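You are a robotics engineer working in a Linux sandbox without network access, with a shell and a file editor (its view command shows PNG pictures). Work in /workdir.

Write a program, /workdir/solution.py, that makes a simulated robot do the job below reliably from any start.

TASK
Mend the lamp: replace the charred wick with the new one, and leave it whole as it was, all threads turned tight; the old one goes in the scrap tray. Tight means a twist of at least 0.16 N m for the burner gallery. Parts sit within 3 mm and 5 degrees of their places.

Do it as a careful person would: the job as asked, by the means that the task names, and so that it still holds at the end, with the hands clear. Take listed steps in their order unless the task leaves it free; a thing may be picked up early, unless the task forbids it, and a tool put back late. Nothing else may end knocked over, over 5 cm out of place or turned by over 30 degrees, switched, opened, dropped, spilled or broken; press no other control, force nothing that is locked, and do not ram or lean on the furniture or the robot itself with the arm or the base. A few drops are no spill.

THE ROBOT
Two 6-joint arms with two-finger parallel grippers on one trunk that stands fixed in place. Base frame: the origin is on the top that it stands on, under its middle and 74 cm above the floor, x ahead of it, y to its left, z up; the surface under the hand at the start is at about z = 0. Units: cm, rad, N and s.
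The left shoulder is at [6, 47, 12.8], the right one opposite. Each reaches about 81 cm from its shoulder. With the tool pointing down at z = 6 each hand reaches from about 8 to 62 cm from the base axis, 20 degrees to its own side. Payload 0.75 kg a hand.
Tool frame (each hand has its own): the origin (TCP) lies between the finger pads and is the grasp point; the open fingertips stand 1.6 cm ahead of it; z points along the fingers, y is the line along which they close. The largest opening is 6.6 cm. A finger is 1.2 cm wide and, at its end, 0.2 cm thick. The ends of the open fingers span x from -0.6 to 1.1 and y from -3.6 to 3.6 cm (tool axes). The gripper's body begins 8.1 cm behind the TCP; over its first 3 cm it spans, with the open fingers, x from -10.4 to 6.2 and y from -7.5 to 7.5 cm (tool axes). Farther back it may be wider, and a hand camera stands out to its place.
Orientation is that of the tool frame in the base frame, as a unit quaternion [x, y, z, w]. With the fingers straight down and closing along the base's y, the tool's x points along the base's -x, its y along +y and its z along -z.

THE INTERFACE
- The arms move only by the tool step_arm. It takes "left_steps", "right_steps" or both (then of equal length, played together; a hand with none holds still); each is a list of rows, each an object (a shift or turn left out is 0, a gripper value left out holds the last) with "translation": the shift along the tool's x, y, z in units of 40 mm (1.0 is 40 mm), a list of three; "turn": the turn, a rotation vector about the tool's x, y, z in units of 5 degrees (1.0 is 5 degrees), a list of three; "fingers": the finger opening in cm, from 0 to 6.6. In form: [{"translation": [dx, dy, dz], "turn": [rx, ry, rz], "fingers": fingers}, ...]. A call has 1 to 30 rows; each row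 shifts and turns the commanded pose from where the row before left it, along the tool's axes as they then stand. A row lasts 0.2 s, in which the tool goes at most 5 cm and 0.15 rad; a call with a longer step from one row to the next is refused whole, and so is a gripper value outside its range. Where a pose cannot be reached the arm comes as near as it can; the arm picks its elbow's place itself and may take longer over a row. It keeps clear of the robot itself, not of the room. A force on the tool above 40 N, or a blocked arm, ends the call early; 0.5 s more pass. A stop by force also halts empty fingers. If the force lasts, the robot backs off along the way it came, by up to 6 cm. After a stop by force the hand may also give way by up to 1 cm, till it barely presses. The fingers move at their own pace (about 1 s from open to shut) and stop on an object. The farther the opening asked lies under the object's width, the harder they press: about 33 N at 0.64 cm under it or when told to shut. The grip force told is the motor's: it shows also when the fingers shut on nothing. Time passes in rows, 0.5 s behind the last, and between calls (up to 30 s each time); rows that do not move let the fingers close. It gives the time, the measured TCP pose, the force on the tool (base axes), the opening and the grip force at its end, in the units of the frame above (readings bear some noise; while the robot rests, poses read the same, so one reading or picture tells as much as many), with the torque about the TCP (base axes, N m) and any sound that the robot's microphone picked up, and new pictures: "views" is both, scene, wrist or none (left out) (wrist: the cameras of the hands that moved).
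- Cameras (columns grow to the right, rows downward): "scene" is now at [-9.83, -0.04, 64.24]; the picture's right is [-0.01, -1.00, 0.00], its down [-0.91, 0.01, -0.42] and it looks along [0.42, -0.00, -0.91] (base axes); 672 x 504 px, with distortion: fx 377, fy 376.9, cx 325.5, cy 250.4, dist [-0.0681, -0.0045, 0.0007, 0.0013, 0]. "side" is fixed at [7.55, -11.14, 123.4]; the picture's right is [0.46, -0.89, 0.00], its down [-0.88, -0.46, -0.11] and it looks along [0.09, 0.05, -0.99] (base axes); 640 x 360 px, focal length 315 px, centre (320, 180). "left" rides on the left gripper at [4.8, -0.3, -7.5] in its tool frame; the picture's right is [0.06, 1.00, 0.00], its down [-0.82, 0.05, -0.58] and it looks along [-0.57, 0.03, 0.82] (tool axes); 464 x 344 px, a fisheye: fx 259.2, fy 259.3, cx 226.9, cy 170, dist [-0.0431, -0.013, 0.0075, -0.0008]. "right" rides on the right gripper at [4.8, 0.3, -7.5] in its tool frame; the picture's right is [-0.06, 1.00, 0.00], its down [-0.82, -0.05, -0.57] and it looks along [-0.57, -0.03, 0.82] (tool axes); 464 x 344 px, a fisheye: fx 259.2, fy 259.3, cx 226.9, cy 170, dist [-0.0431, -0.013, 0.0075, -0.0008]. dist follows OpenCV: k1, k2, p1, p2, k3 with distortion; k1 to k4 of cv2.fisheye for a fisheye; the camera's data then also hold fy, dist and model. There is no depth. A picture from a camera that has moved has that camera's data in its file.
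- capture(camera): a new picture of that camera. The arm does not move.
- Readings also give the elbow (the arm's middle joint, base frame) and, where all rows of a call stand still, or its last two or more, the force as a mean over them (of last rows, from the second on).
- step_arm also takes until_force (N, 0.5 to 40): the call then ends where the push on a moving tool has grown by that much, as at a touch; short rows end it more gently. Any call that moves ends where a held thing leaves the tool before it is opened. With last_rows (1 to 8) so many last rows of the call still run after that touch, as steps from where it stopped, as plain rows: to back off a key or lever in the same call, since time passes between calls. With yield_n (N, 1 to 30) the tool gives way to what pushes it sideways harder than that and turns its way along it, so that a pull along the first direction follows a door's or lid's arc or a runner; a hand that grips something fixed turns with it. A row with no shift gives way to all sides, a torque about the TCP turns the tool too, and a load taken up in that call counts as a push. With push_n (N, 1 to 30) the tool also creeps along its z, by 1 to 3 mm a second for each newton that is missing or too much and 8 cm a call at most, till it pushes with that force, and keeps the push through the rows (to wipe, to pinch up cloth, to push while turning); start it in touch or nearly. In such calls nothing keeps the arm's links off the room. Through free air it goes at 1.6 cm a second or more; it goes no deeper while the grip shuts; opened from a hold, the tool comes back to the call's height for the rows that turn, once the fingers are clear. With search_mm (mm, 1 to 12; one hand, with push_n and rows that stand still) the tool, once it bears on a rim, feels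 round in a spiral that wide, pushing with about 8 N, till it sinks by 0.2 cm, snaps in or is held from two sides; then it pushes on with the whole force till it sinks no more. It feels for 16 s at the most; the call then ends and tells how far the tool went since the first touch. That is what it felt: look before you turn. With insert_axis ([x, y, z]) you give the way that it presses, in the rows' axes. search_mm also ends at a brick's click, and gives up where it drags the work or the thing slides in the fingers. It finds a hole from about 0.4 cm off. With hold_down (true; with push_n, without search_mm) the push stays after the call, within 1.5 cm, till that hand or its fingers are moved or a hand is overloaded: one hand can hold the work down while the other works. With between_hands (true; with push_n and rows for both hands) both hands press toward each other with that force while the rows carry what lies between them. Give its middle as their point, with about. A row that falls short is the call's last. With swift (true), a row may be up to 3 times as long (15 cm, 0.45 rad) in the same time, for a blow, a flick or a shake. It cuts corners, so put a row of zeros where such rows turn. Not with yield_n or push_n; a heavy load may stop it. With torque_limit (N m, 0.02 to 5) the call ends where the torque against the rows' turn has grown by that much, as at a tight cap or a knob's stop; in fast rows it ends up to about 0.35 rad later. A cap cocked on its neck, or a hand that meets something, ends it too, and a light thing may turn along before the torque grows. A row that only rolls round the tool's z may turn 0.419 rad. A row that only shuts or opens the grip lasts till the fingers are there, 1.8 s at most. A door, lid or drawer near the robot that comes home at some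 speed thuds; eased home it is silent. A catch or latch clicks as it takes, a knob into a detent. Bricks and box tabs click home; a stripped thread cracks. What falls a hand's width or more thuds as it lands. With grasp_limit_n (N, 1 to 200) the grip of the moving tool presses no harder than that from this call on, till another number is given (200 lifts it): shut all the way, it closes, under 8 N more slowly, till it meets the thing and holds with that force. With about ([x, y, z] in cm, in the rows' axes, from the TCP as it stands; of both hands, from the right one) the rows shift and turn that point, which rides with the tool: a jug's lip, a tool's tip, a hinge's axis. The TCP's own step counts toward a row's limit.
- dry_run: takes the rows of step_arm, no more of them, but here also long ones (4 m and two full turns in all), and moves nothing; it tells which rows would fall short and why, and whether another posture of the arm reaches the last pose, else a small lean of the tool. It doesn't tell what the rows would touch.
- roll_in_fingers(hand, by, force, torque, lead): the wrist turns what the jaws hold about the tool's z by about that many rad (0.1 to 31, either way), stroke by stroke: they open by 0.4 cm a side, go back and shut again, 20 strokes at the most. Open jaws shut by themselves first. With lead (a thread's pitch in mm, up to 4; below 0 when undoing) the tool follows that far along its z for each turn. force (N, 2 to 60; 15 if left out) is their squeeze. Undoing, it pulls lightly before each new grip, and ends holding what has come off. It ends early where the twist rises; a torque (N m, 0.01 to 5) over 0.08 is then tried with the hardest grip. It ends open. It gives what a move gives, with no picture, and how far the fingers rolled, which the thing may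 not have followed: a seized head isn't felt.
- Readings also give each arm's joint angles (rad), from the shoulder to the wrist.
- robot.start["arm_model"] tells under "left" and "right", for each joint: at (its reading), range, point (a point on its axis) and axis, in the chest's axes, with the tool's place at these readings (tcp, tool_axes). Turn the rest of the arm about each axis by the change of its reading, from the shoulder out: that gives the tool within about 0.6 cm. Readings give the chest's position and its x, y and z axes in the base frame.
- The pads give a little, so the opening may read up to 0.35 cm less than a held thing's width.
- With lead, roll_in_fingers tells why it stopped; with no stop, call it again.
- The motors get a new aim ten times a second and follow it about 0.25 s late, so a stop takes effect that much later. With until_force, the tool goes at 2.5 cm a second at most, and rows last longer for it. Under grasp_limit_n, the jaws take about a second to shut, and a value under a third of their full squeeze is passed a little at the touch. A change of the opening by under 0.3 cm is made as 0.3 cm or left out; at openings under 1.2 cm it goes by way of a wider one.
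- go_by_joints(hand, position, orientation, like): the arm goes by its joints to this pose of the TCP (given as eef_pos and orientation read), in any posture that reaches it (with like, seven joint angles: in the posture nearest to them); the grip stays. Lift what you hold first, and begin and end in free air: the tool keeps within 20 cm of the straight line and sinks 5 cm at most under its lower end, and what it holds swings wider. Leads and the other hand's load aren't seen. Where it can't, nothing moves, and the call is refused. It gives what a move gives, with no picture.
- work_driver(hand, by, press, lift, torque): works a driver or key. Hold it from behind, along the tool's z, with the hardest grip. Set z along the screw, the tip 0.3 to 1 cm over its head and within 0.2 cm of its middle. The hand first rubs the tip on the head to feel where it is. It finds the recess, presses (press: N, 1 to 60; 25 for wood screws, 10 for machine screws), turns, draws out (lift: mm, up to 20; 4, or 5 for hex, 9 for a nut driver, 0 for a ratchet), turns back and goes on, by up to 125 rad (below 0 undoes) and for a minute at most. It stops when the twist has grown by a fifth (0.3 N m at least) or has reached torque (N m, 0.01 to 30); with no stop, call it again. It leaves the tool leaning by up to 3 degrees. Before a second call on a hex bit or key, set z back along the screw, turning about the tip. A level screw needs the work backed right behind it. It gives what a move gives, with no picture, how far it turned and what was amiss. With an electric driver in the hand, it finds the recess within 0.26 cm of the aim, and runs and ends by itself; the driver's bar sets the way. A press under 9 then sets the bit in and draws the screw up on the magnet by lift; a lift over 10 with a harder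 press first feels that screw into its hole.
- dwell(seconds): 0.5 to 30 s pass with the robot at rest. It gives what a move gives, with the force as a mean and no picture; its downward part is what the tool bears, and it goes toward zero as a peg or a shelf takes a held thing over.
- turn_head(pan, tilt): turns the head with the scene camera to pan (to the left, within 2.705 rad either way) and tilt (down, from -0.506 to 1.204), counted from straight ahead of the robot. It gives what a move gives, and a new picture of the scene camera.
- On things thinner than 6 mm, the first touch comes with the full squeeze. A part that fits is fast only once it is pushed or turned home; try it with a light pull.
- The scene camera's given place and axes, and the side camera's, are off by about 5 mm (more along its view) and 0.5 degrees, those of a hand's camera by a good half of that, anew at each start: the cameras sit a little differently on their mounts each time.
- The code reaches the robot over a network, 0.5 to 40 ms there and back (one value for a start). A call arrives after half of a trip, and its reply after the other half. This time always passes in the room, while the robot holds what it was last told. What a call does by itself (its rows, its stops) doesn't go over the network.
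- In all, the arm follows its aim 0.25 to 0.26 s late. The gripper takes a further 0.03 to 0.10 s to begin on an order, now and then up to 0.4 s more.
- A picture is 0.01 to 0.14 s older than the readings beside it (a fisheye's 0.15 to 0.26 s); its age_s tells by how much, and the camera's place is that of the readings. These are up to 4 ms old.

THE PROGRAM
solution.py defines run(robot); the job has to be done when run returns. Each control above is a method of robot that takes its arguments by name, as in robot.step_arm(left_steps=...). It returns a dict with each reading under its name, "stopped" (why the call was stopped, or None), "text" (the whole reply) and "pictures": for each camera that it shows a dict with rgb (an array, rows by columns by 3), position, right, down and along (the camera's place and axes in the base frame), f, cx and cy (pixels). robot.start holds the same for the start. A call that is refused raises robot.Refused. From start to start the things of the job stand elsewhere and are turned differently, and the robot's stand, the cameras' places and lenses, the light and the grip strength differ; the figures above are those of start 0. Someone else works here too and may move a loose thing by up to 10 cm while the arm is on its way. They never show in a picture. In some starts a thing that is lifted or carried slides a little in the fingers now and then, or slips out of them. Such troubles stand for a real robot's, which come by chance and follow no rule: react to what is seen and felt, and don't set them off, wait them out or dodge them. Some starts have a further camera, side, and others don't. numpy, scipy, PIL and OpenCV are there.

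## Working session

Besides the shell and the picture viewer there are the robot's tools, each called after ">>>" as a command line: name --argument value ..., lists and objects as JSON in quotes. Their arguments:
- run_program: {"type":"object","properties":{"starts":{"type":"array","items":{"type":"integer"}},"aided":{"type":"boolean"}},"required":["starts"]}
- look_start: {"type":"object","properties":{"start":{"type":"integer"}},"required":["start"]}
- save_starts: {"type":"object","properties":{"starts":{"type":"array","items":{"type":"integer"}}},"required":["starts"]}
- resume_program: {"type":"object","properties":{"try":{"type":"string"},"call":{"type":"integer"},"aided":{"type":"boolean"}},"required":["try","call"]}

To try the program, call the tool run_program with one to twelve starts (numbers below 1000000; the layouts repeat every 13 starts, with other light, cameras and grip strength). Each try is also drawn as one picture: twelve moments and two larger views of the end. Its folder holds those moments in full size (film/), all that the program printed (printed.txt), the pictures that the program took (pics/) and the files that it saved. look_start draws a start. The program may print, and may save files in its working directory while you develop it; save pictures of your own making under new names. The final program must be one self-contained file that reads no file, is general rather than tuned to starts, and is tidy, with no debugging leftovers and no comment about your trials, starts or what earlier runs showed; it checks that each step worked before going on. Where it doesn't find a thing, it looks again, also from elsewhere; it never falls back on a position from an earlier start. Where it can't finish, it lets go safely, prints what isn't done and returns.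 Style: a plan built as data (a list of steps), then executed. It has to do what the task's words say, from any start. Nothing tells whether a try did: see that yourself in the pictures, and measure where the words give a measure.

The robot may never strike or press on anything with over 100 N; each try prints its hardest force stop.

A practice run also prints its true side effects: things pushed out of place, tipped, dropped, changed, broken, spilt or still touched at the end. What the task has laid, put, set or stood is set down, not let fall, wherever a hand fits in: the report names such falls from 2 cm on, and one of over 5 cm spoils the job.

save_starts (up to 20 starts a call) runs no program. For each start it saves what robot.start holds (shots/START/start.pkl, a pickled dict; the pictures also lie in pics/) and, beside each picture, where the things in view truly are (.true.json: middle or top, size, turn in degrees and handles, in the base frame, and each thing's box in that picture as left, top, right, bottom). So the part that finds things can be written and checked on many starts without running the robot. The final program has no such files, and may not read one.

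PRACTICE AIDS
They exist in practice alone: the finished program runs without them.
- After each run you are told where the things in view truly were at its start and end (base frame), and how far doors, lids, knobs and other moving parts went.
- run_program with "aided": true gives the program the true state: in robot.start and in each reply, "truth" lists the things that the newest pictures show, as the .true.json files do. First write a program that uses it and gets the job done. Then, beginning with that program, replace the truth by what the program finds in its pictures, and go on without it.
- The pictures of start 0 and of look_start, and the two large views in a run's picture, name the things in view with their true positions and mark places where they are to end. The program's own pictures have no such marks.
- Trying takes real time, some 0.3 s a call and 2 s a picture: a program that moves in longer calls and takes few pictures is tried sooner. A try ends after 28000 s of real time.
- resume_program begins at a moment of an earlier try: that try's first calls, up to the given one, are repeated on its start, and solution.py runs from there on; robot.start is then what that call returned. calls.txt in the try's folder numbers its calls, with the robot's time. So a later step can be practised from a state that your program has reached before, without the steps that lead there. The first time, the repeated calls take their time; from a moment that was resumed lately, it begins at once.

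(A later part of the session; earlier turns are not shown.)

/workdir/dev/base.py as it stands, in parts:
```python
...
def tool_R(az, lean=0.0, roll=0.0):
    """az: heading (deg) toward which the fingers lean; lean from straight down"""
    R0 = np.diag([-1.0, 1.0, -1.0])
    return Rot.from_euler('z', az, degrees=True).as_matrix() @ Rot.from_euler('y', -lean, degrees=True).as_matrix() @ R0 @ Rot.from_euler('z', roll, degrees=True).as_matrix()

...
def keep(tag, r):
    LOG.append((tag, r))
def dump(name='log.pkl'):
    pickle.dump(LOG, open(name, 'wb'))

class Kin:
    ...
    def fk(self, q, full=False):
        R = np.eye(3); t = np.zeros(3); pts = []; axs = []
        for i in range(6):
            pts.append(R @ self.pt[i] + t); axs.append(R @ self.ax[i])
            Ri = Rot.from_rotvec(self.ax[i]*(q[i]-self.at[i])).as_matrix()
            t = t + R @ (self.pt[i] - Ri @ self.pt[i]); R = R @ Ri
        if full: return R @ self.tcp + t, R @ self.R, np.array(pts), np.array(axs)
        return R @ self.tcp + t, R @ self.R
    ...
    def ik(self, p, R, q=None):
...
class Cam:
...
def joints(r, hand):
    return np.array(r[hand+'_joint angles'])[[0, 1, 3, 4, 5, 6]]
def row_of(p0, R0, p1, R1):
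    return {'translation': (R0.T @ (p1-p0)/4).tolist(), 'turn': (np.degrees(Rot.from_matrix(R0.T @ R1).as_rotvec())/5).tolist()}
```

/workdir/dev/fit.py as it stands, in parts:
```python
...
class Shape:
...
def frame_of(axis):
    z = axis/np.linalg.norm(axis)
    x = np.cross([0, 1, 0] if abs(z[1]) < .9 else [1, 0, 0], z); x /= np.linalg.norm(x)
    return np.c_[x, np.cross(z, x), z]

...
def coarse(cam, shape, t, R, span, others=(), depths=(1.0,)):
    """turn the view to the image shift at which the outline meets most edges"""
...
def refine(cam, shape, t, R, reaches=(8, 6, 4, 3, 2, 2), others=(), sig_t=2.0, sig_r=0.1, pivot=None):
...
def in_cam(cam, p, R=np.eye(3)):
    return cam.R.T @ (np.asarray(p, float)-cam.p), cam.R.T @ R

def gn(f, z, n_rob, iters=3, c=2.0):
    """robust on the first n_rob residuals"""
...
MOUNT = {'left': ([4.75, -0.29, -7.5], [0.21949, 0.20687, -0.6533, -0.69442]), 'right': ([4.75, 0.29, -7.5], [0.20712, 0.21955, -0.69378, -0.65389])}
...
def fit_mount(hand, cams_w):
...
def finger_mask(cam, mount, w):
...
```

```bash
cd /workdir; cat > dev/look6.py <<'EOF'
import sys; sys.path.insert(0,'dev')
from base import *
np.set_printoptions(precision=1)
for s in (0,3,9):
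    D=pickle.load(open(f'runs/005_start{s}/fric.pkl','rb'))
    for h in('left','right'):
        Q=np.array([d[h][0] for d in D]); M=np.array([d[h][1] for d in D])
        for k in range(3):
            i=np.arange(25*k+1,25*k+25,2); e=(Q[i]-M[i])*1e3; dq=(Q[i]-Q[i-1])*1e3; e2=(Q[i+1]-M[i+1])*1e3
            sg=np.where(np.abs(dq)>22,np.sign(dq),0)
            f=lambda e,v,fn:np.array([fn(e[sg[:,j]==v,j]) for j in range(6)])
            hi,lo=f(e,1,np.median),f(e,-1,np.median); hi2,lo2=f(e2,1,np.median),f(e2,-1,np.median)
            print(s,h[0],k,'d',(hi-lo)/2,'mid',(hi+lo)/2,'sd',(f(e,1,np.std)+f(e,-1,np.std))/2,'later d',(hi2-lo2)/2)
EOF
python3 dev/look6.py 2>/dev/null
```

```text
0 l 0 d [ 6.7 10.   8.3  5.3  4.1  4.3] mid [-15.2  -3.5  -9.7  22.2  -1.3 -10.8] sd [3.6 2.5 4.1 2.1 3.8 3.1] later d [4.7 8.8 6.3 3.2 1.1 4. ]
0 l 1 d [ 3.5 10.6 11.5  2.4  4.3  4.8] mid [-14.4  -7.1 -11.3  20.3   3.8  -8.8] sd [1.5 1.5 3.8 1.1 2.6 2.2] later d [ 3.5  9.8 10.   2.1  3.8  3.9]
0 l 2 d [ 3.8  4.5 10.3  3.3  6.4  4.4] mid [ -6.8 -10.4  -6.7  20.4   3.  -15.7] sd [3.7 3.4 2.1 0.5 1.  3.1] later d [2.6 3.8 8.5 3.  5.2 3.4]
0 r 0 d [ 5.8  3.7 10.5  4.8  3.4  5.7] mid [ 0.3  2.  -3.4  4.4  0.4 -0.9] sd [2.3 2.7 2.9 4.1 2.  2.5] later d [3.8 3.1 8.8 1.5 1.5 4.2]
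0 r 1 d [ 4.7  7.9 10.   2.8  1.6  3.5] mid [-5.3  0.8 -3.5 10.   0.8 -4. ] sd [0.9 2.4 2.  0.3 1.7 3.8] later d [4.7 6.  8.5 2.1 0.5 3.5]
0 r 2 d [ 9.8  7.4 10.6  3.   3.4  3.4] mid [-4.2  2.7 -2.9 10.4  1.  -7.9] sd [2.3 2.4 2.4 2.1 2.3 3.4] later d [9.3 5.9 8.4 1.2 2.7 2.6]
3 l 0 d [5.9 9.  5.9 1.1 3.1 4.2] mid [-12.3  -2.9  -6.4  16.7  -2.2  -7.4] sd [2.2 0.9 1.2 3.2 1.6 2.2] later d [ 4.8  8.5  4.3 -0.   2.5  4. ]
3 l 1 d [5.6 9.1 8.6 3.1 4.3 5.4] mid [-11.   -7.3  -7.1  14.   -3.   -7.2] sd [1.8 1.2 3.2 1.  2.2 1.9] later d [5.6 7.8 6.9 1.9 4.3 4.4]
3 l 2 d [6.8 7.7 7.9 3.5 5.2 4.7] mid [-6.  -2.6 -6.2 15.6 -2.5 -9.2] sd [1.6 1.7 0.7 0.9 2.1 2.9] later d [6.3 2.9 6.8 2.  3.9 3.7]
3 r 0 d [2.5 6.7 8.6 3.  2.6 6.1] mid [-6.   3.5 -7.   9.9 -0.3 -2.9] sd [3.6 1.4 2.4 2.  1.4 3. ] later d [2.  5.2 7.6 1.5 1.  4.8]
3 r 1 d [3.9 9.7 9.8 2.3 2.3 6.4] mid [-8.8  1.7 -8.2  9.1  2.1 -5.6] sd [2.3 2.  3.2 0.9 1.9 2.4] later d [3.4 8.2 8.3 1.8 1.6 5.4]
3 r 2 d [4.8 7.3 8.5 3.  2.7 6.6] mid [-6.1  0.2 -7.3 10.5  4.3 -4.4] sd [2.7 2.1 0.8 1.7 1.7 4.3] later d [3.8 6.  6.9 2.2 1.5 5.6]
9 l 0 d [4.9 7.8 7.9 7.2 2.5 6.2] mid [-8.5 -9.9 -4.8 17.   0.4 -5.5] sd [2.6 1.1 2.8 2.7 2.1 3.4] later d [3.8 6.8 7.1 5.3 1.7 5.3]
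9 l 1 d [4.  8.6 7.8 2.6 4.6 4.9] mid [ -6.8 -11.2  -4.2  14.5  -1.1  -3.4] sd [1.2 1.5 2.6 2.1 0.8 2.7] later d [3.6 8.5 5.8 2.1 4.1 3.8]
9 l 2 d [5.  7.2 7.7 3.  2.7 6.7] mid [-0.9 -7.1 -5.3 15.2 -0.9 -6.3] sd [1.7 1.4 1.8 1.6 0.7 2.1] later d [4.3 6.8 6.2 2.3 1.9 5.7]
9 r 0 d [3.  5.6 8.1 2.  2.2 7.1] mid [-5.6  3.9 -7.  10.9 -0.5 -6.4] sd [1.9 1.4 1.  1.5 1.8 3.3] later d [3.  4.6 6.3 1.8 1.1 6.8]
9 r 1 d [6.8 7.5 8.6 2.1 3.3 4.5] mid [-5.6  1.2 -3.9  9.4  1.3 -3.4] sd [2.8 1.2 2.5 1.1 1.6 1.8] later d [5.8 7.5 6.9 2.1 3.3 4.5]
9 r 2 d [7.3 7.7 8.7 2.9 2.9 9.1] mid [-2.6  1.  -4.9 10.5  5.3 -4.9] sd [0.2 1.9 0.9 1.  2.  1.4] later d [5.8 4.5 8.4 1.5 1.9 8.3]
```

```bash
cd /workdir; cat > dev/hand.py <<'EOF'
from fit import *
PLAY = np.array([5, 7.5, 8.5, 2.7, 2.7, 5])*1e-3
UP = np.array([0, 0, 1.0])

class Hand:
    def __init__(self, robot, name):
        self.robot, self.name = robot, name
        self.kin = Kin(robot.start, name)
        self.shoulder = self.kin.pt[1]
        self.offset = np.zeros(9); self.play = np.zeros(6); self.views = []
        self.mount = (np.array(MOUNT[name][0]), Rot.from_quat(MOUNT[name][1]).as_matrix())
        self.take(robot.start)
    def take(self, r):
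        self.r = r; self.q = joints(r, self.name); self.width = r[self.name+'_gripper_width']
        return r
    def pose(self):
        return self.kin.fk(self.q+self.offset[:6])
    def step(self, rows, **kw):
        return self.take(self.robot.step_arm(**{self.name+'_steps': rows}, **kw))
    def heading(self, p):
        return np.degrees(np.arctan2(p[1]-self.shoulder[1], p[0]-self.shoulder[0]))
    def follow(self, Q, hold=1, **kw):
        q0 = self.q; cmd = q0+self.play; last = self.kin.fk(cmd); rows = []; prev = q0; play = self.play.copy()
        for q in Q:
            d = q-prev; s = np.where(np.abs(d) > 0.0009, np.sign(d), 0); prev = np.where(s != 0, q, prev)
            play = np.where(s != 0, s*np.maximum(s*play, 0.85*PLAY), play*(0.7 if len(Q) == 1 else 1))
            nxt = self.kin.fk(prev+play); rows.append(row_of(*last, *nxt)); last = nxt
        rows += [{}]*hold
        for i in range(0, len(rows), 30):
            r = self.step(rows[i:i+30], **kw)
            if r['stopped']: self.play = np.zeros(6); return r
        moved = (self.q-q0)*np.sign(play) > 0.0022
        self.play = np.where(moved | (len(Q) > 3), np.clip(play*1.2, -PLAY, PLAY), np.clip(prev+play-self.q, -2.5*PLAY, 2.5*PLAY))
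        return r
    def line(self, p, R, step):
        p0, R0 = self.pose(); rv = Rot.from_matrix(R0.T @ R).as_rotvec()
        n = max(1, int(np.ceil(max(np.linalg.norm(p-p0)/step, np.linalg.norm(rv)/min(0.1, step*0.06)))))
        q = self.q+self.offset[:6]; Q = []
        for k in range(1, n+1):
            q, err = self.kin.ik(p0+(p-p0)*k/n, R0 @ Rot.from_rotvec(rv*k/n).as_matrix(), q)
            if err > 0.3: print('   out of reach', err, p)
            Q.append(q-self.offset[:6])
        return Q
    def error(self, p, R):
        pm, Rm = self.pose()
        return np.linalg.norm(pm-p), np.degrees(Rot.from_matrix(Rm @ R.T).magnitude())
    def move(self, p, R=None, step=2.0, tol=0.5, tries=6, **kw):
        p = np.array(p, float); R = self.pose()[1] if R is None else R
        for i in range(tries):
            r = self.follow(self.line(p, R, step), **kw)
            e, a = self.error(p, R)
            if r['stopped'] or (e < tol and a < 0.25+3*tol): break
        print(f'   {self.name} move n={i+1} to {p} err={self.pose()[0]-p} {a:.2f} F={r[self.name+"_contact_force"]} w={self.width} {r["stopped"] or ""}')
        return r
    def fingers(self, w, force=None):
        r = self.step([{'fingers': w}], **({'grasp_limit_n': force} if force else {}))
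        r = self.step([{}]*2)
        print(f'   {self.name} fingers {w} -> {self.width} grip {r[self.name+"_finger_force"]} F={r[self.name+"_mean force"]} {r["stopped"] or ""}')
        return r
    def cam_pose(self, q, x):
        p, R = self.kin.fk(q+x[:6])
        return p+R @ self.mount[0], R @ self.mount[1] @ Rot.from_rotvec(x[6:9]).as_matrix()
    def look(self, tag=''):
        r = self.step([{}], views='wrist')
        cam = Cam(r['pictures'][self.name]); cam.q = self.q; cam.width = self.width; cam.hand = self.name
        cam.p, cam.R = self.cam_pose(self.q, self.offset)
        cam.mask = finger_mask(cam, self.mount, self.width)
        cam.mount = self.mount; cam.truth = r.get('truth')
        keep(tag, cam)
        return cam
    def calibrate(self):
        def f(x):
            res = []
            for q, pt, ax, known in self.views:
                p, R = self.cam_pose(q, x)
                res += [(p+R @ pt-known-np.r_[x[9:11], 0])/0.1, (R @ ax)[:2]/0.004]
            return np.concatenate(res+[x/np.array([.04, .015, .015, .05, .05, .05, .005, .005, .005, .5, .5])])
        x = gn(f, np.r_[self.offset, 0, 0], 5*len(self.views), 5, 2.5)
        self.offset = x[:9]
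        print('   calib', self.name, np.degrees(x[:9]), x[9:], 'rms', np.sqrt((f(x)[:5*len(self.views)].reshape(-1, 5)**2).mean(0))*[.1, .1, .1, .23, .23])
        return x[9:]

BASE = [(0, 0, 'any'), (6.25, 0), (6.25, 0.35, 'brass'), (2.2, 2.4), (2.2, 3.2), (4.5, 3.83), (5.47, 5.63), (5.55, 6.32), (4.74, 8.01), (2.92, 9.12, 'any'), (2.8, 12.5), (0, 12.5)]
RING = [(6.83, 13.02, 'brass'), (7.95, 13.0), (8.29, 14.0), (7.9, 14.0, 'any'), (7.8, 13.23), (7.0, 13.2), (6.83, 13.02)]
SHADE = [(7.6, 13.2, 'any'), (7.4, 14.8), (5.68, 17.9), (2.95, 19.85, 'green'), (2.95, 21.4), (2.79, 21.4, 'any'), (2.55, 20.0), (0, 20.0)]
RIM = [(2.06, 24.7, 'white'), (1.8, 24.7), (1.93, 24.47), (1.98, 24.46), (2.06, 24.7)]
LAMP = Shape(BASE, RING, SHADE, RIM)

def locate(cam, shape, p, span=20, axis=UP, **kw):
    t, R = in_cam(cam, p, frame_of(axis))
    if span: t, R, sc = coarse(cam, shape, t, R, span, depths=(.95, 1, 1.05))
    t, R, info = refine(cam, shape, t, R, (8, 6, 4, 3, 2, 2), **kw)
    info['t'], info['R'] = t, R
    return cam.p+cam.R @ t, cam.R @ R[:, 2], info
EOF
cat > dev/devrun.py <<'EOF'
import os
class Counted:
    def __init__(self, robot, n=0):
        self._r = robot; self.n = n; self.start = robot.start; self.Refused = robot.Refused
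    def __getattr__(self, k):
        if k.startswith('_'): raise AttributeError(k)
        def call(**kw):
            self.n += 1
            r = getattr(self._r, k)(**kw)
            if r.get('stopped') or k not in ('step_arm', 'capture') or set(kw) & {'push_n', 'search_mm', 'torque_limit'} or r.get('sound') or r.get('heard'):
                print(f'   [{self.n}] {k}', {a: b for a, b in kw.items() if not a.endswith('_steps')}, '|', ' / '.join(l for l in r['text'].split('\n') if not l.startswith(('left_', 'right_', 'chest', 'head pan', 'right joints', 'left joints'))))
            return r
        return call
    def __getstate__(self): return {'n': self.n}
def save_state(robot, name, S):
    pickle.dump((robot.n, S), open(f'state_{name}.pkl', 'wb')); print(f'== state {name} at call {robot.n}')
def load_state(robot, path):
    n, S = pickle.load(open(path, 'rb')); robot = Counted(robot, n)
    for h in S['hands']: h.robot = robot
    return robot, S
EOF
cat > dev/build.sh <<'EOF'
#!/bin/bash
cd /workdir/dev; cat base.py fit.py hand.py devrun.py "$@" | grep -v '^from \(base\|fit\|hand\) import' > ../solution.py
EOF
chmod +x dev/build.sh
cat > dev/e5.py <<'EOF'
G = np.array([0.3, 0, 1.0])
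def run(robot):
    robot = Counted(robot)
    truth = {t['name']: t for t in robot.start['truth']}
    lamp = np.array(truth['lamp base']['centre'])*[1, 1, 0]
    L, Rt = Hand(robot, 'left'), Hand(robot, 'right')
    S = dict(hands=(L, Rt), lamp=lamp)
    try:
        for h, s in ((Rt, 1), (L, -1)):
            az = h.heading(lamp); u = np.array([np.cos(np.radians(az)), np.sin(np.radians(az)), 0])
            for i, (back, z, lean, roll) in enumerate([(17, 29, 5, 0), (14, 17, 20, 0), (11, 27, 25, 0), (7, 30, 12, 30), (4, 30, 12, -30)]):
                h.move(lamp-u*back+UP*z, tool_R(az, lean, roll), tries=1)
                cam = h.look('calib')
                if i == 0:
                    h.mount = fit_mount(h.name, [(cam, h.width)]); print('mount', h.mount[0])
                    cam.p, cam.R = h.cam_pose(h.q, h.offset); cam.mask = finger_mask(cam, h.mount, h.width)
                p, ax, info = locate(cam, LAMP, lamp, 60 if i == 0 else 24)
                print('lamp', p+18*ax, ax[:2]*57.3, info['n'], info['share'])
                h.views.append((h.q, info['t']+18*info['R'][:, 2], info['R'][:, 2], lamp+18*UP)); h.calibrate()
            h.move(lamp-u*24+UP*30, tool_R(az, 10), tries=1)
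        save_state(robot, 'calib', S)
        h = L; az = h.heading(lamp); R = tool_R(az, 25)
        h.move(lamp+UP*28-R @ G, R, tol=.2)
        p, ax, info = locate(h.look('pre'), LAMP, lamp, 10); print('lamp', p+21*ax, ax[:2]*57.3, info['n'], info['share'])
        h.move(p+23.5*ax-R @ G, R, tol=.08, step=1)
        p, ax, info = locate(h.look('pre'), LAMP, lamp, 10); print('lamp', p+21*ax, ax[:2]*57.3, info['n'], info['share'])
        h.move(p+20.9*ax-R @ G, R, tol=.08, step=.5)
        h.look('at'); h.fingers(0, 20); h.look('shut')
        for z in (22, 24, 27, 30, 33.5):
            h.move(p+z*ax-R @ G, R, tol=.15, step=.7)
            if z in (24, 33.5): h.look('lifted'); print([t for t in h.r['truth'] if 'shade' in t['name']])
        spot = np.array([32., 32, 0])
        R = tool_R(h.heading(spot), 25)
        h.move(lamp+[6, 16, 33.5]-R @ G, tool_R(az, 25)); h.move(spot+UP*11-R @ G, R, tol=.2); h.look('over')
        h.move(spot+UP*7.7-R @ G, R, tol=.15, step=.5); h.fingers(6.6); h.look('down')
        h.move(spot+UP*14-R @ G, R); h.look('left')
        h.move(spot+UP*28-R @ G, R)
        save_state(robot, 'shade', S)
        h = Rt; az = h.heading(lamp); u = np.array([np.cos(np.radians(az)), np.sin(np.radians(az)), 0])
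        for back, z, lean in [(14, 27, 5), (13, 19, 25), (16, 12, 35), (12, 22, 40), (5, 29, 5), (0, 28, 5)]:
            h.move(lamp-u*back+UP*z, tool_R(az, lean), tries=1); h.look('chimney')
        h.move(lamp-u*24+UP*30, tool_R(az, 10), tries=1)
        save_state(robot, 'looked', S)
    finally:
        dump()
EOF
dev/build.sh e5.py
```

```text
(no output)
```

>>> run_program --starts '[0]' --aided true

```text
start 0: the program crashed; ended at 41 s after 22 calls; force stops 0; side effects: none; picture: runs/006_start0/film.png
truly, at the start (base frame, cm): lamp base middle [17.8, -1.2, 7.0], turned -109.0 degrees; new wick middle [1.2, -15.1, 1.8], turned -102.0 degrees; lamp chimney middle [17.8, -1.2, 17.9], turned -109.0 degrees; lamp shade middle [17.8, -1.2, 17.3], turned -109.0 degrees; flame spreader middle [17.8, -1.2, 13.9], turned -109.0 degrees; scrap top [10.9, -23.5, 0.4], turned -89.0 degrees; leaflet middle [38.3, -39.1, 13.3], turned -102.0 degrees; scrap tray middle [10.9, -23.5, 1.1], turned -89.0 degrees
truly, at the end (base frame, cm): lamp base middle [17.8, -1.2, 7.0], turned -109.0 degrees; new wick middle [1.2, -15.1, 1.8], turned -102.0 degrees; lamp chimney middle [17.8, -1.2, 17.9], turned -109.0 degrees; lamp shade middle [17.8, -1.2, 17.3], turned -109.0 degrees; flame spreader middle [17.8, -1.2, 13.9], turned -109.0 degrees; scrap top [10.9, -23.5, 0.4], turned -89.0 degrees; scrap tray middle [10.9, -23.5, 1.1], turned -89.0 degrees; wooden holder middle [14.5, 20.0, 0.8], turned -121.0 degrees; leaflet middle [38.3, -39.1, 13.3], turned -102.0 degrees
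76 15.31 29.  ] err=[-0.19 -0.07 -0.74] 1.69 F=[-0.7, 8.6, -8.1] w=6.6 
mount [ 4.9  -0.21 -7.5 ]
lamp [16.35 -1.02 18.13] [0.63 0.7 ] 163 0.8316326530612245
   calib left [-0.88  0.38 -0.39 -0.8   0.46  0.37  0.03  0.01  0.  ] [-0.17  0.49] rms [0.01 0.02 0.01 0.02 0.08]
   left move n=1 to [14.47 12.4  17.  ] err=[0.13 0.2  0.02] 0.46 F=[-0.3, -3.1, 4.8] w=6.6 
lamp [17.94 -1.02 18.04] [-1.06 -0.08] 128 0.8533333333333334
   calib left [ 0.28  0.29 -0.21 -1.    0.44  3.76  0.    0.   -0.04] [-0.07  0.35] rms [0.05 0.16 0.03 0.06 0.15]
   left move n=1 to [15.19  9.48 27.  ] err=[-0.16 -0.05  0.11] 0.19 F=[-1.6, 8.4, -6.4] w=6.6 
lamp [17.85 -0.77 17.93] [ 0.13 -0.17] 180 0.8
   calib left [ 0.4   0.29 -0.21 -1.03  0.34  3.96  0.02  0.03 -0.02] [-0.07  0.35] rms [0.05 0.12 0.03 0.11 0.18]
   left move n=1 to [16.14  5.6  30.  ] err=[-0.02  0.04  0.08] 0.11 F=[-3.0, 12.5, -8.9] w=6.6 
lamp [17.76 -0.74 18.  ] [0.16 0.07] 191 0.9408866995073891
   calib left [ 0.47  0.28 -0.2  -1.04  0.3   4.08  0.06  0.09 -0.  ] [-0.07  0.38] rms [0.04 0.12 0.03 0.12 0.15]
   left move n=1 to [16.85  2.69 30.  ] err=[ 0.12 -0.13 -0.14] 0.27 F=[-3.3, 14.3, -9.4] w=6.6 
lamp [17.74 -0.77 18.05] [-0.14  0.01] 142 0.9281045751633987
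   calib left [ 0.46  0.34 -0.25 -1.02  0.25  4.1   0.11  0.09  0.01] [-0.06  0.36] rms [0.04 0.11 0.03 0.11 0.14]
   left move n=1 to [12.1  22.11 30.  ] err=[-0.1   0.03  0.06] 0.54 F=[2.7, -6.5, 6.8] w=6.6 
Traceback (most recent call last):
  File "solution.py", line 481, in run
    save_state(robot, 'calib', S)
    ~~~~~~~~~~^^^^^^^^^^^^^^^^^^^
  File "solution.py", line 456, in save_state
    pickle.dump((robot.n, S), open(f'state_{name}.pkl', 'wb')); print(f'== state {name} at call {robot.n}')
    ~~~~~~~~~~~^^^^^^^^^^^^^^^^^^^^^^^^^^^^^^^^^^^^^^^^^^^^^^^
_pickle.PicklingError: Can't pickle <class '<run_path>.Hand'>: import of module '<run_path>' failed

During handling of the above exception, another exception occurred:

Traceback (most recent call last):
  File "solution.py", line 505, in run
    dump()
    ~~~~^^
  File "solution.py", line 28, in dump
    pickle.dump(LOG, open(name, 'wb'))
    ~~~~~~~~~~~^^^^^^^^^^^^^^^^^^^^^^^
_pickle.PicklingError: Can't pickle <class '<run_path>.Cam'>: import of module '<run_path>' failed
```

```bash
cd /workdir; cat runs/006_start0/printed.txt | head -60
```

```text
   right move n=1 to [ 13.56 -17.66  29.  ] err=[-0.08 -0.2  -0.14] 0.59 F=[1.8, 7.4, 6.2] w=6.6 
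mount [ 4.63  0.52 -7.94]
lamp [18.27  0.42 18.88] [-4.25 -2.9 ] 168 0.9230769230769231
   calib right [-1.69 -0.04 -0.62  3.39  4.29  1.46  0.05  0.02  0.03] [-0.18 -0.3 ] rms [0.01 0.01 0.03 0.06 0.11]
   right move n=1 to [ 14.31 -14.76  17.  ] err=[0.14 0.01 0.04] 0.62 F=[0.1, 0.8, 4.9] w=6.6 
lamp [17.68 -1.23 17.9 ] [ 0.6 -0.2] 112 0.875
   calib right [-2.06 -0.05 -0.6   3.22  4.22  0.13  0.05  0.07  0.05] [-0.16 -0.14] rms [0.05 0.12 0.06 0.16 0.16]
   right move n=1 to [ 15.06 -11.85  27.  ] err=[-0.15  0.19 -0.17] 0.54 F=[-0.4, -7.0, -5.9] w=6.6 
lamp [17.47 -1.24 17.99] [ 0.17 -0.07] 196 0.92018779342723
   calib right [-2.3  -0.08 -0.59  3.24  4.27 -0.41  0.04  0.11  0.07] [-0.17 -0.13] rms [0.08 0.1  0.05 0.11 0.13]
   right move n=1 to [16.06 -7.98 30.  ] err=[ 0.24 -0.04  0.38] 0.33 F=[-1.8, -9.9, -8.4] w=6.6 
lamp [17.49 -1.42 18.  ] [-0.05  0.02] 174 0.9405405405405406
   calib right [-2.39 -0.07 -0.58  3.2   4.27 -0.57  0.03  0.21  0.1 ] [-0.18 -0.16] rms [0.08 0.08 0.05 0.08 0.13]
   right move n=1 to [16.8  -5.07 30.  ] err=[-0.   -0.12 -0.07] 0.21 F=[-1.2, -5.8, -3.9] w=6.6 
lamp [17.67 -1.43 18.04] [ 0.01 -0.07] 145 0.9539473684210527
   calib right [-2.34 -0.01 -0.63  3.19  4.29 -0.49 -0.    0.19  0.11] [-0.18 -0.15] rms [0.07 0.08 0.05 0.08 0.11]
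   right move n=1 to [ 11.82 -24.44  30.  ] err=[-0.17 -0.04 -0.13] 0.73 F=[1.9, 6.1, 4.8] w=6.6 
   left move n=1 to [13.76 15.31 29.  ] err=[-0.19 -0.07 -0.74] 1.69 F=[-0.7, 8.6, -8.1] w=6.6 
mount [ 4.9  -0.21 -7.5 ]
lamp [16.35 -1.02 18.13] [0.63 0.7 ] 163 0.8316326530612245
   calib left [-0.88  0.38 -0.39 -0.8   0.46  0.37  0.03  0.01  0.  ] [-0.17  0.49] rms [0.01 0.02 0.01 0.02 0.08]
   left move n=1 to [14.47 12.4  17.  ] err=[0.13 0.2  0.02] 0.46 F=[-0.3, -3.1, 4.8] w=6.6 
lamp [17.94 -1.02 18.04] [-1.06 -0.08] 128 0.8533333333333334
   calib left [ 0.28  0.29 -0.21 -1.    0.44  3.76  0.    0.   -0.04] [-0.07  0.35] rms [0.05 0.16 0.03 0.06 0.15]
   left move n=1 to [15.19  9.48 27.  ] err=[-0.16 -0.05  0.11] 0.19 F=[-1.6, 8.4, -6.4] w=6.6 
lamp [17.85 -0.77 17.93] [ 0.13 -0.17] 180 0.8
   calib left [ 0.4   0.29 -0.21 -1.03  0.34  3.96  0.02  0.03 -0.02] [-0.07  0.35] rms [0.05 0.12 0.03 0.11 0.18]
   left move n=1 to [16.14  5.6  30.  ] err=[-0.02  0.04  0.08] 0.11 F=[-3.0, 12.5, -8.9] w=6.6 
lamp [17.76 -0.74 18.  ] [0.16 0.07] 191 0.9408866995073891
   calib left [ 0.47  0.28 -0.2  -1.04  0.3   4.08  0.06  0.09 -0.  ] [-0.07  0.38] rms [0.04 0.12 0.03 0.12 0.15]
   left move n=1 to [16.85  2.69 30.  ] err=[ 0.12 -0.13 -0.14] 0.27 F=[-3.3, 14.3, -9.4] w=6.6 
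lamp [17.74 -0.77 18.05] [-0.14  0.01] 142 0.9281045751633987
   calib left [ 0.46  0.34 -0.25 -1.02  0.25  4.1   0.11  0.09  0.01] [-0.06  0.36] rms [0.04 0.11 0.03 0.11 0.14]
   left move n=1 to [12.1  22.11 30.  ] err=[-0.1   0.03  0.06] 0.54 F=[2.7, -6.5, 6.8] w=6.6 
Traceback (most recent call last):
  File "solution.py", line 481, in run
    save_state(robot, 'calib', S)
    ~~~~~~~~~~^^^^^^^^^^^^^^^^^^^
  File "solution.py", line 456, in save_state
    pickle.dump((robot.n, S), open(f'state_{name}.pkl', 'wb')); print(f'== state {name} at call {robot.n}')
    ~~~~~~~~~~~^^^^^^^^^^^^^^^^^^^^^^^^^^^^^^^^^^^^^^^^^^^^^^^
_pickle.PicklingError: Can't pickle <class '<run_path>.Hand'>: import of module '<run_path>' failed

During handling of the above exception, another exception occurred:

Traceback (most recent call last):
  File "solution.py", line 505, in run
    dump()
    ~~~~^^
  File "solution.py", line 28, in dump
    pickle.dump(LOG, open(name, 'wb'))
    ~~~~~~~~~~~^^^^^^^^^^^^^^^^^^^^^^^
_pickle.PicklingError: Can't pickle <class '<run_path>.Cam'>: import of module '<run_path>' failed
```

```bash
cd /workdir && ls -la . dev runs view | head -120 && wc -l dev/*.py
```

```text
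.:
total 60
drwxr-xr-x  8 agent agent  4096 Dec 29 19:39 .
drwxr-xr-x 22 root  root   4096 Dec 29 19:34 ..
drwxr-xr-x  2 agent agent  4096 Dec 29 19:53 dev
drwxr-xr-x  2 agent agent  4096 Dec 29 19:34 pics
drwxr-xr-x  9 agent agent  4096 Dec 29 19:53 runs
drwxr-xr-x 15 agent agent  4096 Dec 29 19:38 shots
-rw-r--r--  1 agent agent 27415 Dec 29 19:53 solution.py
drwxr-xr-x  3 agent agent  4096 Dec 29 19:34 start0
drwxr-xr-x  2 agent agent  4096 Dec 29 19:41 view

dev:
total 82600
drwxr-xr-x 2 agent agent     4096 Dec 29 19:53 .
drwxr-xr-x 8 agent agent     4096 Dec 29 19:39 ..
-rw-r--r-- 1 agent agent      457 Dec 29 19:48 M0.pkl
-rw-r--r-- 1 agent agent     2209 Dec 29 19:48 ba.py
-rw-r--r-- 1 agent agent     6254 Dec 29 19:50 base.py
-rwxr-xr-x 1 agent agent      133 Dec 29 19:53 build.sh
-rw-r--r-- 1 agent agent     1120 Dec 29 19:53 devrun.py
-rw-r--r-- 1 agent agent     1309 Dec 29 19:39 e1.py
-rw-r--r-- 1 agent agent     1008 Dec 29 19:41 e2.py
-rw-r--r-- 1 agent agent     1256 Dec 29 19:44 e3.py
-rw-r--r-- 1 agent agent     1132 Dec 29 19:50 e4.py
-rw-r--r-- 1 agent agent     2808 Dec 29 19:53 e5.py
-rw-r--r-- 1 agent agent     2447 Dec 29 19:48 fing.pkl
-rw-r--r-- 1 agent agent     3293 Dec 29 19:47 fingfit.py
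-rw-r--r-- 1 agent agent    12004 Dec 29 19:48 fit.py
-rw-r--r-- 1 agent agent     5266 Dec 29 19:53 hand.py
-rw-r--r-- 1 agent agent     1007 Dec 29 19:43 look1.py
-rw-r--r-- 1 agent agent     1464 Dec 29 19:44 look2.py
-rw-r--r-- 1 agent agent     1097 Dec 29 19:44 look3.py
-rw-r--r-- 1 agent agent     2203 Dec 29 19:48 look4.py
-rw-r--r-- 1 agent agent     2357 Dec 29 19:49 look5.py
-rw-r--r-- 1 agent agent      754 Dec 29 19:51 look6.py
-rw-r--r-- 1 agent agent   159744 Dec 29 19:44 mask0.npy
-rw-r--r-- 1 agent agent      712 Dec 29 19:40 mont.py
-rw-r--r-- 1 agent agent 84306089 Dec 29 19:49 obs0.pkl

runs:
total 36
drwxr-xr-x 9 agent agent 4096 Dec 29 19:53 .
drwxr-xr-x 8 agent agent 4096 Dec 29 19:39 ..
drwxr-xr-x 4 agent agent 4096 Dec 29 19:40 002_start0
drwxr-xr-x 4 agent agent 4096 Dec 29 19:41 003_start0
drwxr-xr-x 4 agent agent 4096 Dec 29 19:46 004_start0
drwxr-xr-x 4 agent agent 4096 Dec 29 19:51 005_start0
drwxr-xr-x 4 agent agent 4096 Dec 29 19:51 005_start3
drwxr-xr-x 4 agent agent 4096 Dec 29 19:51 005_start9
drwxr-xr-x 4 agent agent 4096 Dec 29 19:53 006_start0

view:
total 14144
drwxr-xr-x 2 agent agent    4096 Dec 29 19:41 .
drwxr-xr-x 8 agent agent    4096 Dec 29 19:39 ..
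-rw-r--r-- 1 agent agent 2279442 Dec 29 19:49 a.png
-rw-r--r-- 1 agent agent 2445766 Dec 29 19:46 b.png
-rw-r--r-- 1 agent agent 2880003 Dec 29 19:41 c.png
-rw-r--r-- 1 agent agent 1024716 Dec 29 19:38 leaf0.png
-rw-r--r-- 1 agent agent 1881903 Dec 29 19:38 sc0.png
-rw-r--r-- 1 agent agent 1963172 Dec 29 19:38 sc1.png
-rw-r--r-- 1 agent agent 1981812 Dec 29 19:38 sc2.png
   31 dev/ba.py
  130 dev/base.py
   20 dev/devrun.py
   28 dev/e1.py
   22 dev/e2.py
   26 dev/e3.py
   23 dev/e4.py
   45 dev/e5.py
   59 dev/fingfit.py
  218 dev/fit.py
   94 dev/hand.py
   16 dev/look1.py
   23 dev/look2.py
   16 dev/look3.py
   30 dev/look4.py
   28 dev/look5.py
   13 dev/look6.py
   17 dev/mont.py
  839 total
```

```bash
cd /workdir && cat dev/base.py dev/devrun.py dev/build.sh
```

```text
import numpy as np, cv2, pickle, time
from scipy.spatial.transform import Rotation as Rot
np.set_printoptions(precision=2, suppress=True, linewidth=200)

def pose_of(r, hand):
    return np.array(r[hand+'_eef_pos'], float), Rot.from_quat(r[hand+'_orientation']).as_matrix()

def tool_R(az, lean=0.0, roll=0.0):
    """az: heading (deg) toward which the fingers lean; lean from straight down"""
    R0 = np.diag([-1.0, 1.0, -1.0])
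    return Rot.from_euler('z', az, degrees=True).as_matrix() @ Rot.from_euler('y', -lean, degrees=True).as_matrix() @ R0 @ Rot.from_euler('z', roll, degrees=True).as_matrix()

def rows_between(p0, R0, p1, R1, step=2.5, turn=0.12, n=None):
    rv = Rot.from_matrix(R0.T @ R1).as_rotvec()
    if n is None:
        n = max(1, int(np.ceil(max(np.linalg.norm(p1-p0)/step, np.linalg.norm(rv)/turn))))
    rows = []
    R = R0
    for i in range(n):
        rows.append({'translation': (R.T @ (p1-p0)/n/4).tolist(), 'turn': (np.degrees(rv)/n/5).tolist()})
        R = R @ Rot.from_rotvec(rv/n).as_matrix()
    return rows

LOG = []
def keep(tag, r):
    LOG.append((tag, r))
def dump(name='log.pkl'):
    pickle.dump(LOG, open(name, 'wb'))

class Kin:
    def __init__(self, start, hand):
        m = start['arm_model'][hand]
        self.idx = [0, 1, 3, 4, 5, 6]
        self.at = np.array(m['at'])[self.idx]
        self.rng = np.array(m['range'])[self.idx]
        C = np.array(start['chest axes']).T; c = np.array(start['chest position'])
        self.pt = np.array(m['point'])[self.idx] @ C.T + c
        ax = np.array(m['axis'])[self.idx] @ C.T
        self.ax = ax/np.linalg.norm(ax, axis=1)[:, None]
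        self.tcp = C @ np.array(m['tcp']) + c
        self.R = Rot.from_matrix(C @ np.array(m['tool_axes']).T).as_matrix()
    def fk(self, q, full=False):
        R = np.eye(3); t = np.zeros(3); pts = []; axs = []
        for i in range(6):
            pts.append(R @ self.pt[i] + t); axs.append(R @ self.ax[i])
            Ri = Rot.from_rotvec(self.ax[i]*(q[i]-self.at[i])).as_matrix()
            t = t + R @ (self.pt[i] - Ri @ self.pt[i]); R = R @ Ri
        if full: return R @ self.tcp + t, R @ self.R, np.array(pts), np.array(axs)
        return R @ self.tcp + t, R @ self.R
    def jac(self, q):
        p, R, pts, axs = self.fk(q, True)
        return np.vstack([np.cross(axs, p-pts).T, axs.T])
    def ik(self, p, R, q=None):
        q = np.array(self.at if q is None else q, float)
        W = np.array([1, 1, 1, 20, 20, 20.])
        for it in range(100):
            pp, RR = self.fk(q)
            e = np.r_[p-pp, Rot.from_matrix(R @ RR.T).as_rotvec()]*W
            if np.linalg.norm(e) < 1e-3: break
            J = self.jac(q)*W[:, None]
            dq = np.linalg.solve(J.T@J+0.5*np.eye(6), J.T@e)
            q = np.clip(q+dq*min(1, 0.3/np.abs(dq).max()), self.rng[:, 0], self.rng[:, 1])
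        return q, np.linalg.norm(e)

class Cam:
    def __init__(self, pic):
        self.rgb = pic.get('rgb')
        self.p = np.array(pic['position'], float)
        self.R = Rot.from_matrix(np.array([pic['right'], pic['down'], pic['along']], float).T).as_matrix()
        self.f = np.array([pic['f'], pic.get('fy', pic['f'])]); self.c = np.array([pic['cx'], pic['cy']])
        self.model = pic.get('model', 'pinhole'); self.k = np.array(pic.get('dist', [0]*5), float)
    def proj_cam(self, X):
        X = np.asarray(X, float); k = self.k
        if self.model == 'fisheye':
            r = np.maximum(np.hypot(X[..., 0], X[..., 1]), 1e-9); th = np.arctan2(r, X[..., 2]); t2 = np.minimum(th, 1.5)**2
            d = X[..., :2]*(th*(1+t2*(k[0]+t2*(k[1]+t2*(k[2]+t2*k[3]))))/r)[..., None]
        else:
            x = X[..., 0]/X[..., 2]; y = X[..., 1]/X[..., 2]; r2 = x*x+y*y
            g = 1+r2*(k[0]+r2*(k[1]+r2*k[4]))
            d = np.stack([x*g+2*k[2]*x*y+k[3]*(r2+2*x*x), y*g+k[2]*(r2+2*y*y)+2*k[3]*x*y], -1)
        return d*self.f+self.c
    def proj(self, P):
        return self.proj_cam((np.asarray(P, float)-self.p) @ self.R)
    def ray_cam(self, uv):
        d = (np.asarray(uv, float)-self.c)/self.f; k = self.k
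        if self.model == 'fisheye':
            rd = np.maximum(np.linalg.norm(d, axis=-1), 1e-9); th = rd.copy()
            for _ in range(12):
                t2 = th*th; th = rd/(1+t2*(k[0]+t2*(k[1]+t2*(k[2]+t2*k[3]))))
            return np.concatenate([d*(np.sin(th)/rd)[..., None], np.cos(th)[..., None]], -1)
        X = np.concatenate([d, np.ones(d.shape[:-1]+(1,))], -1)
        for _ in range(12):
            X[..., :2] += d-(self.proj_cam(X)-self.c)/self.f
        return X/np.linalg.norm(X, axis=-1)[..., None]
    def ray(self, uv):
        return self.ray_cam(uv) @ self.R.T
    def on_plane(self, uv, z):
        d = self.ray(uv)
        return self.p+d*((z-self.p[2])/d[..., 2])[..., None]

class Arm:
    def __init__(self, robot, hand, cmd=None):
        self.robot, self.hand = robot, hand
        self.r = robot.start
        self.p, self.R = pose_of(robot.start, hand) if cmd is None else cmd
    def step(self, rows, **kw):
        self.r = self.robot.step_arm(**{self.hand+'_steps': rows}, **kw)
        return self.r
    def go(self, p, R=None, step=2.5, hold=0, tag=None, **kw):
        p = np.array(p, float); R = self.R if R is None else R
        rows = rows_between(self.p, self.R, p, R, step)+[{}]*hold
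        while len(rows) > 30:
            self.step(rows[:30]); rows = rows[30:]
        r = self.step(rows, **kw)
        self.p, self.R = p, R
        self.report(tag or '')
        if tag: keep(tag, r)
        return r
    def report(self, tag=''):
        r = self.r; pm, Rm = pose_of(r, self.hand)
        print(f"{tag:10s} t={r['t']:.1f} {r['stopped']} p={pm} dp={pm-self.p} dR={np.degrees(Rot.from_matrix(Rm@self.R.T).as_rotvec())} F={r[self.hand+'_contact_force']} w={r[self.hand+'_gripper_width']} g={r[self.hand+'_finger_force']}")
    def grip(self, w, tag=None, **kw):
        r = self.step([{'fingers': w}], **kw); self.report(tag or 'grip')
        if tag: keep(tag, r)
        return r

def joints(r, hand):
    return np.array(r[hand+'_joint angles'])[[0, 1, 3, 4, 5, 6]]
def row_of(p0, R0, p1, R1):
    return {'translation': (R0.T @ (p1-p0)/4).tolist(), 'turn': (np.degrees(Rot.from_matrix(R0.T @ R1).as_rotvec())/5).tolist()}
import os
class Counted:
    def __init__(self, robot, n=0):
        self._r = robot; self.n = n; self.start = robot.start; self.Refused = robot.Refused
    def __getattr__(self, k):
        if k.startswith('_'): raise AttributeError(k)
        def call(**kw):
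            self.n += 1
            r = getattr(self._r, k)(**kw)
            if r.get('stopped') or k not in ('step_arm', 'capture') or set(kw) & {'push_n', 'search_mm', 'torque_limit'} or r.get('sound') or r.get('heard'):
                print(f'   [{self.n}] {k}', {a: b for a, b in kw.items() if not a.endswith('_steps')}, '|', ' / '.join(l for l in r['text'].split('\n') if not l.startswith(('left_', 'right_', 'chest', 'head pan', 'right joints', 'left joints'))))
            return r
        return call
    def __getstate__(self): return {'n': self.n}
def save_state(robot, name, S):
    pickle.dump((robot.n, S), open(f'state_{name}.pkl', 'wb')); print(f'== state {name} at call {robot.n}')
def load_state(robot, path):
    n, S = pickle.load(open(path, 'rb')); robot = Counted(robot, n)
    for h in S['hands']: h.robot = robot
    return robot, S
#!/bin/bash
cd /workdir/dev; cat base.py fit.py hand.py devrun.py "$@" | grep -v '^from \(base\|fit\|hand\) import' > ../solution.py
```

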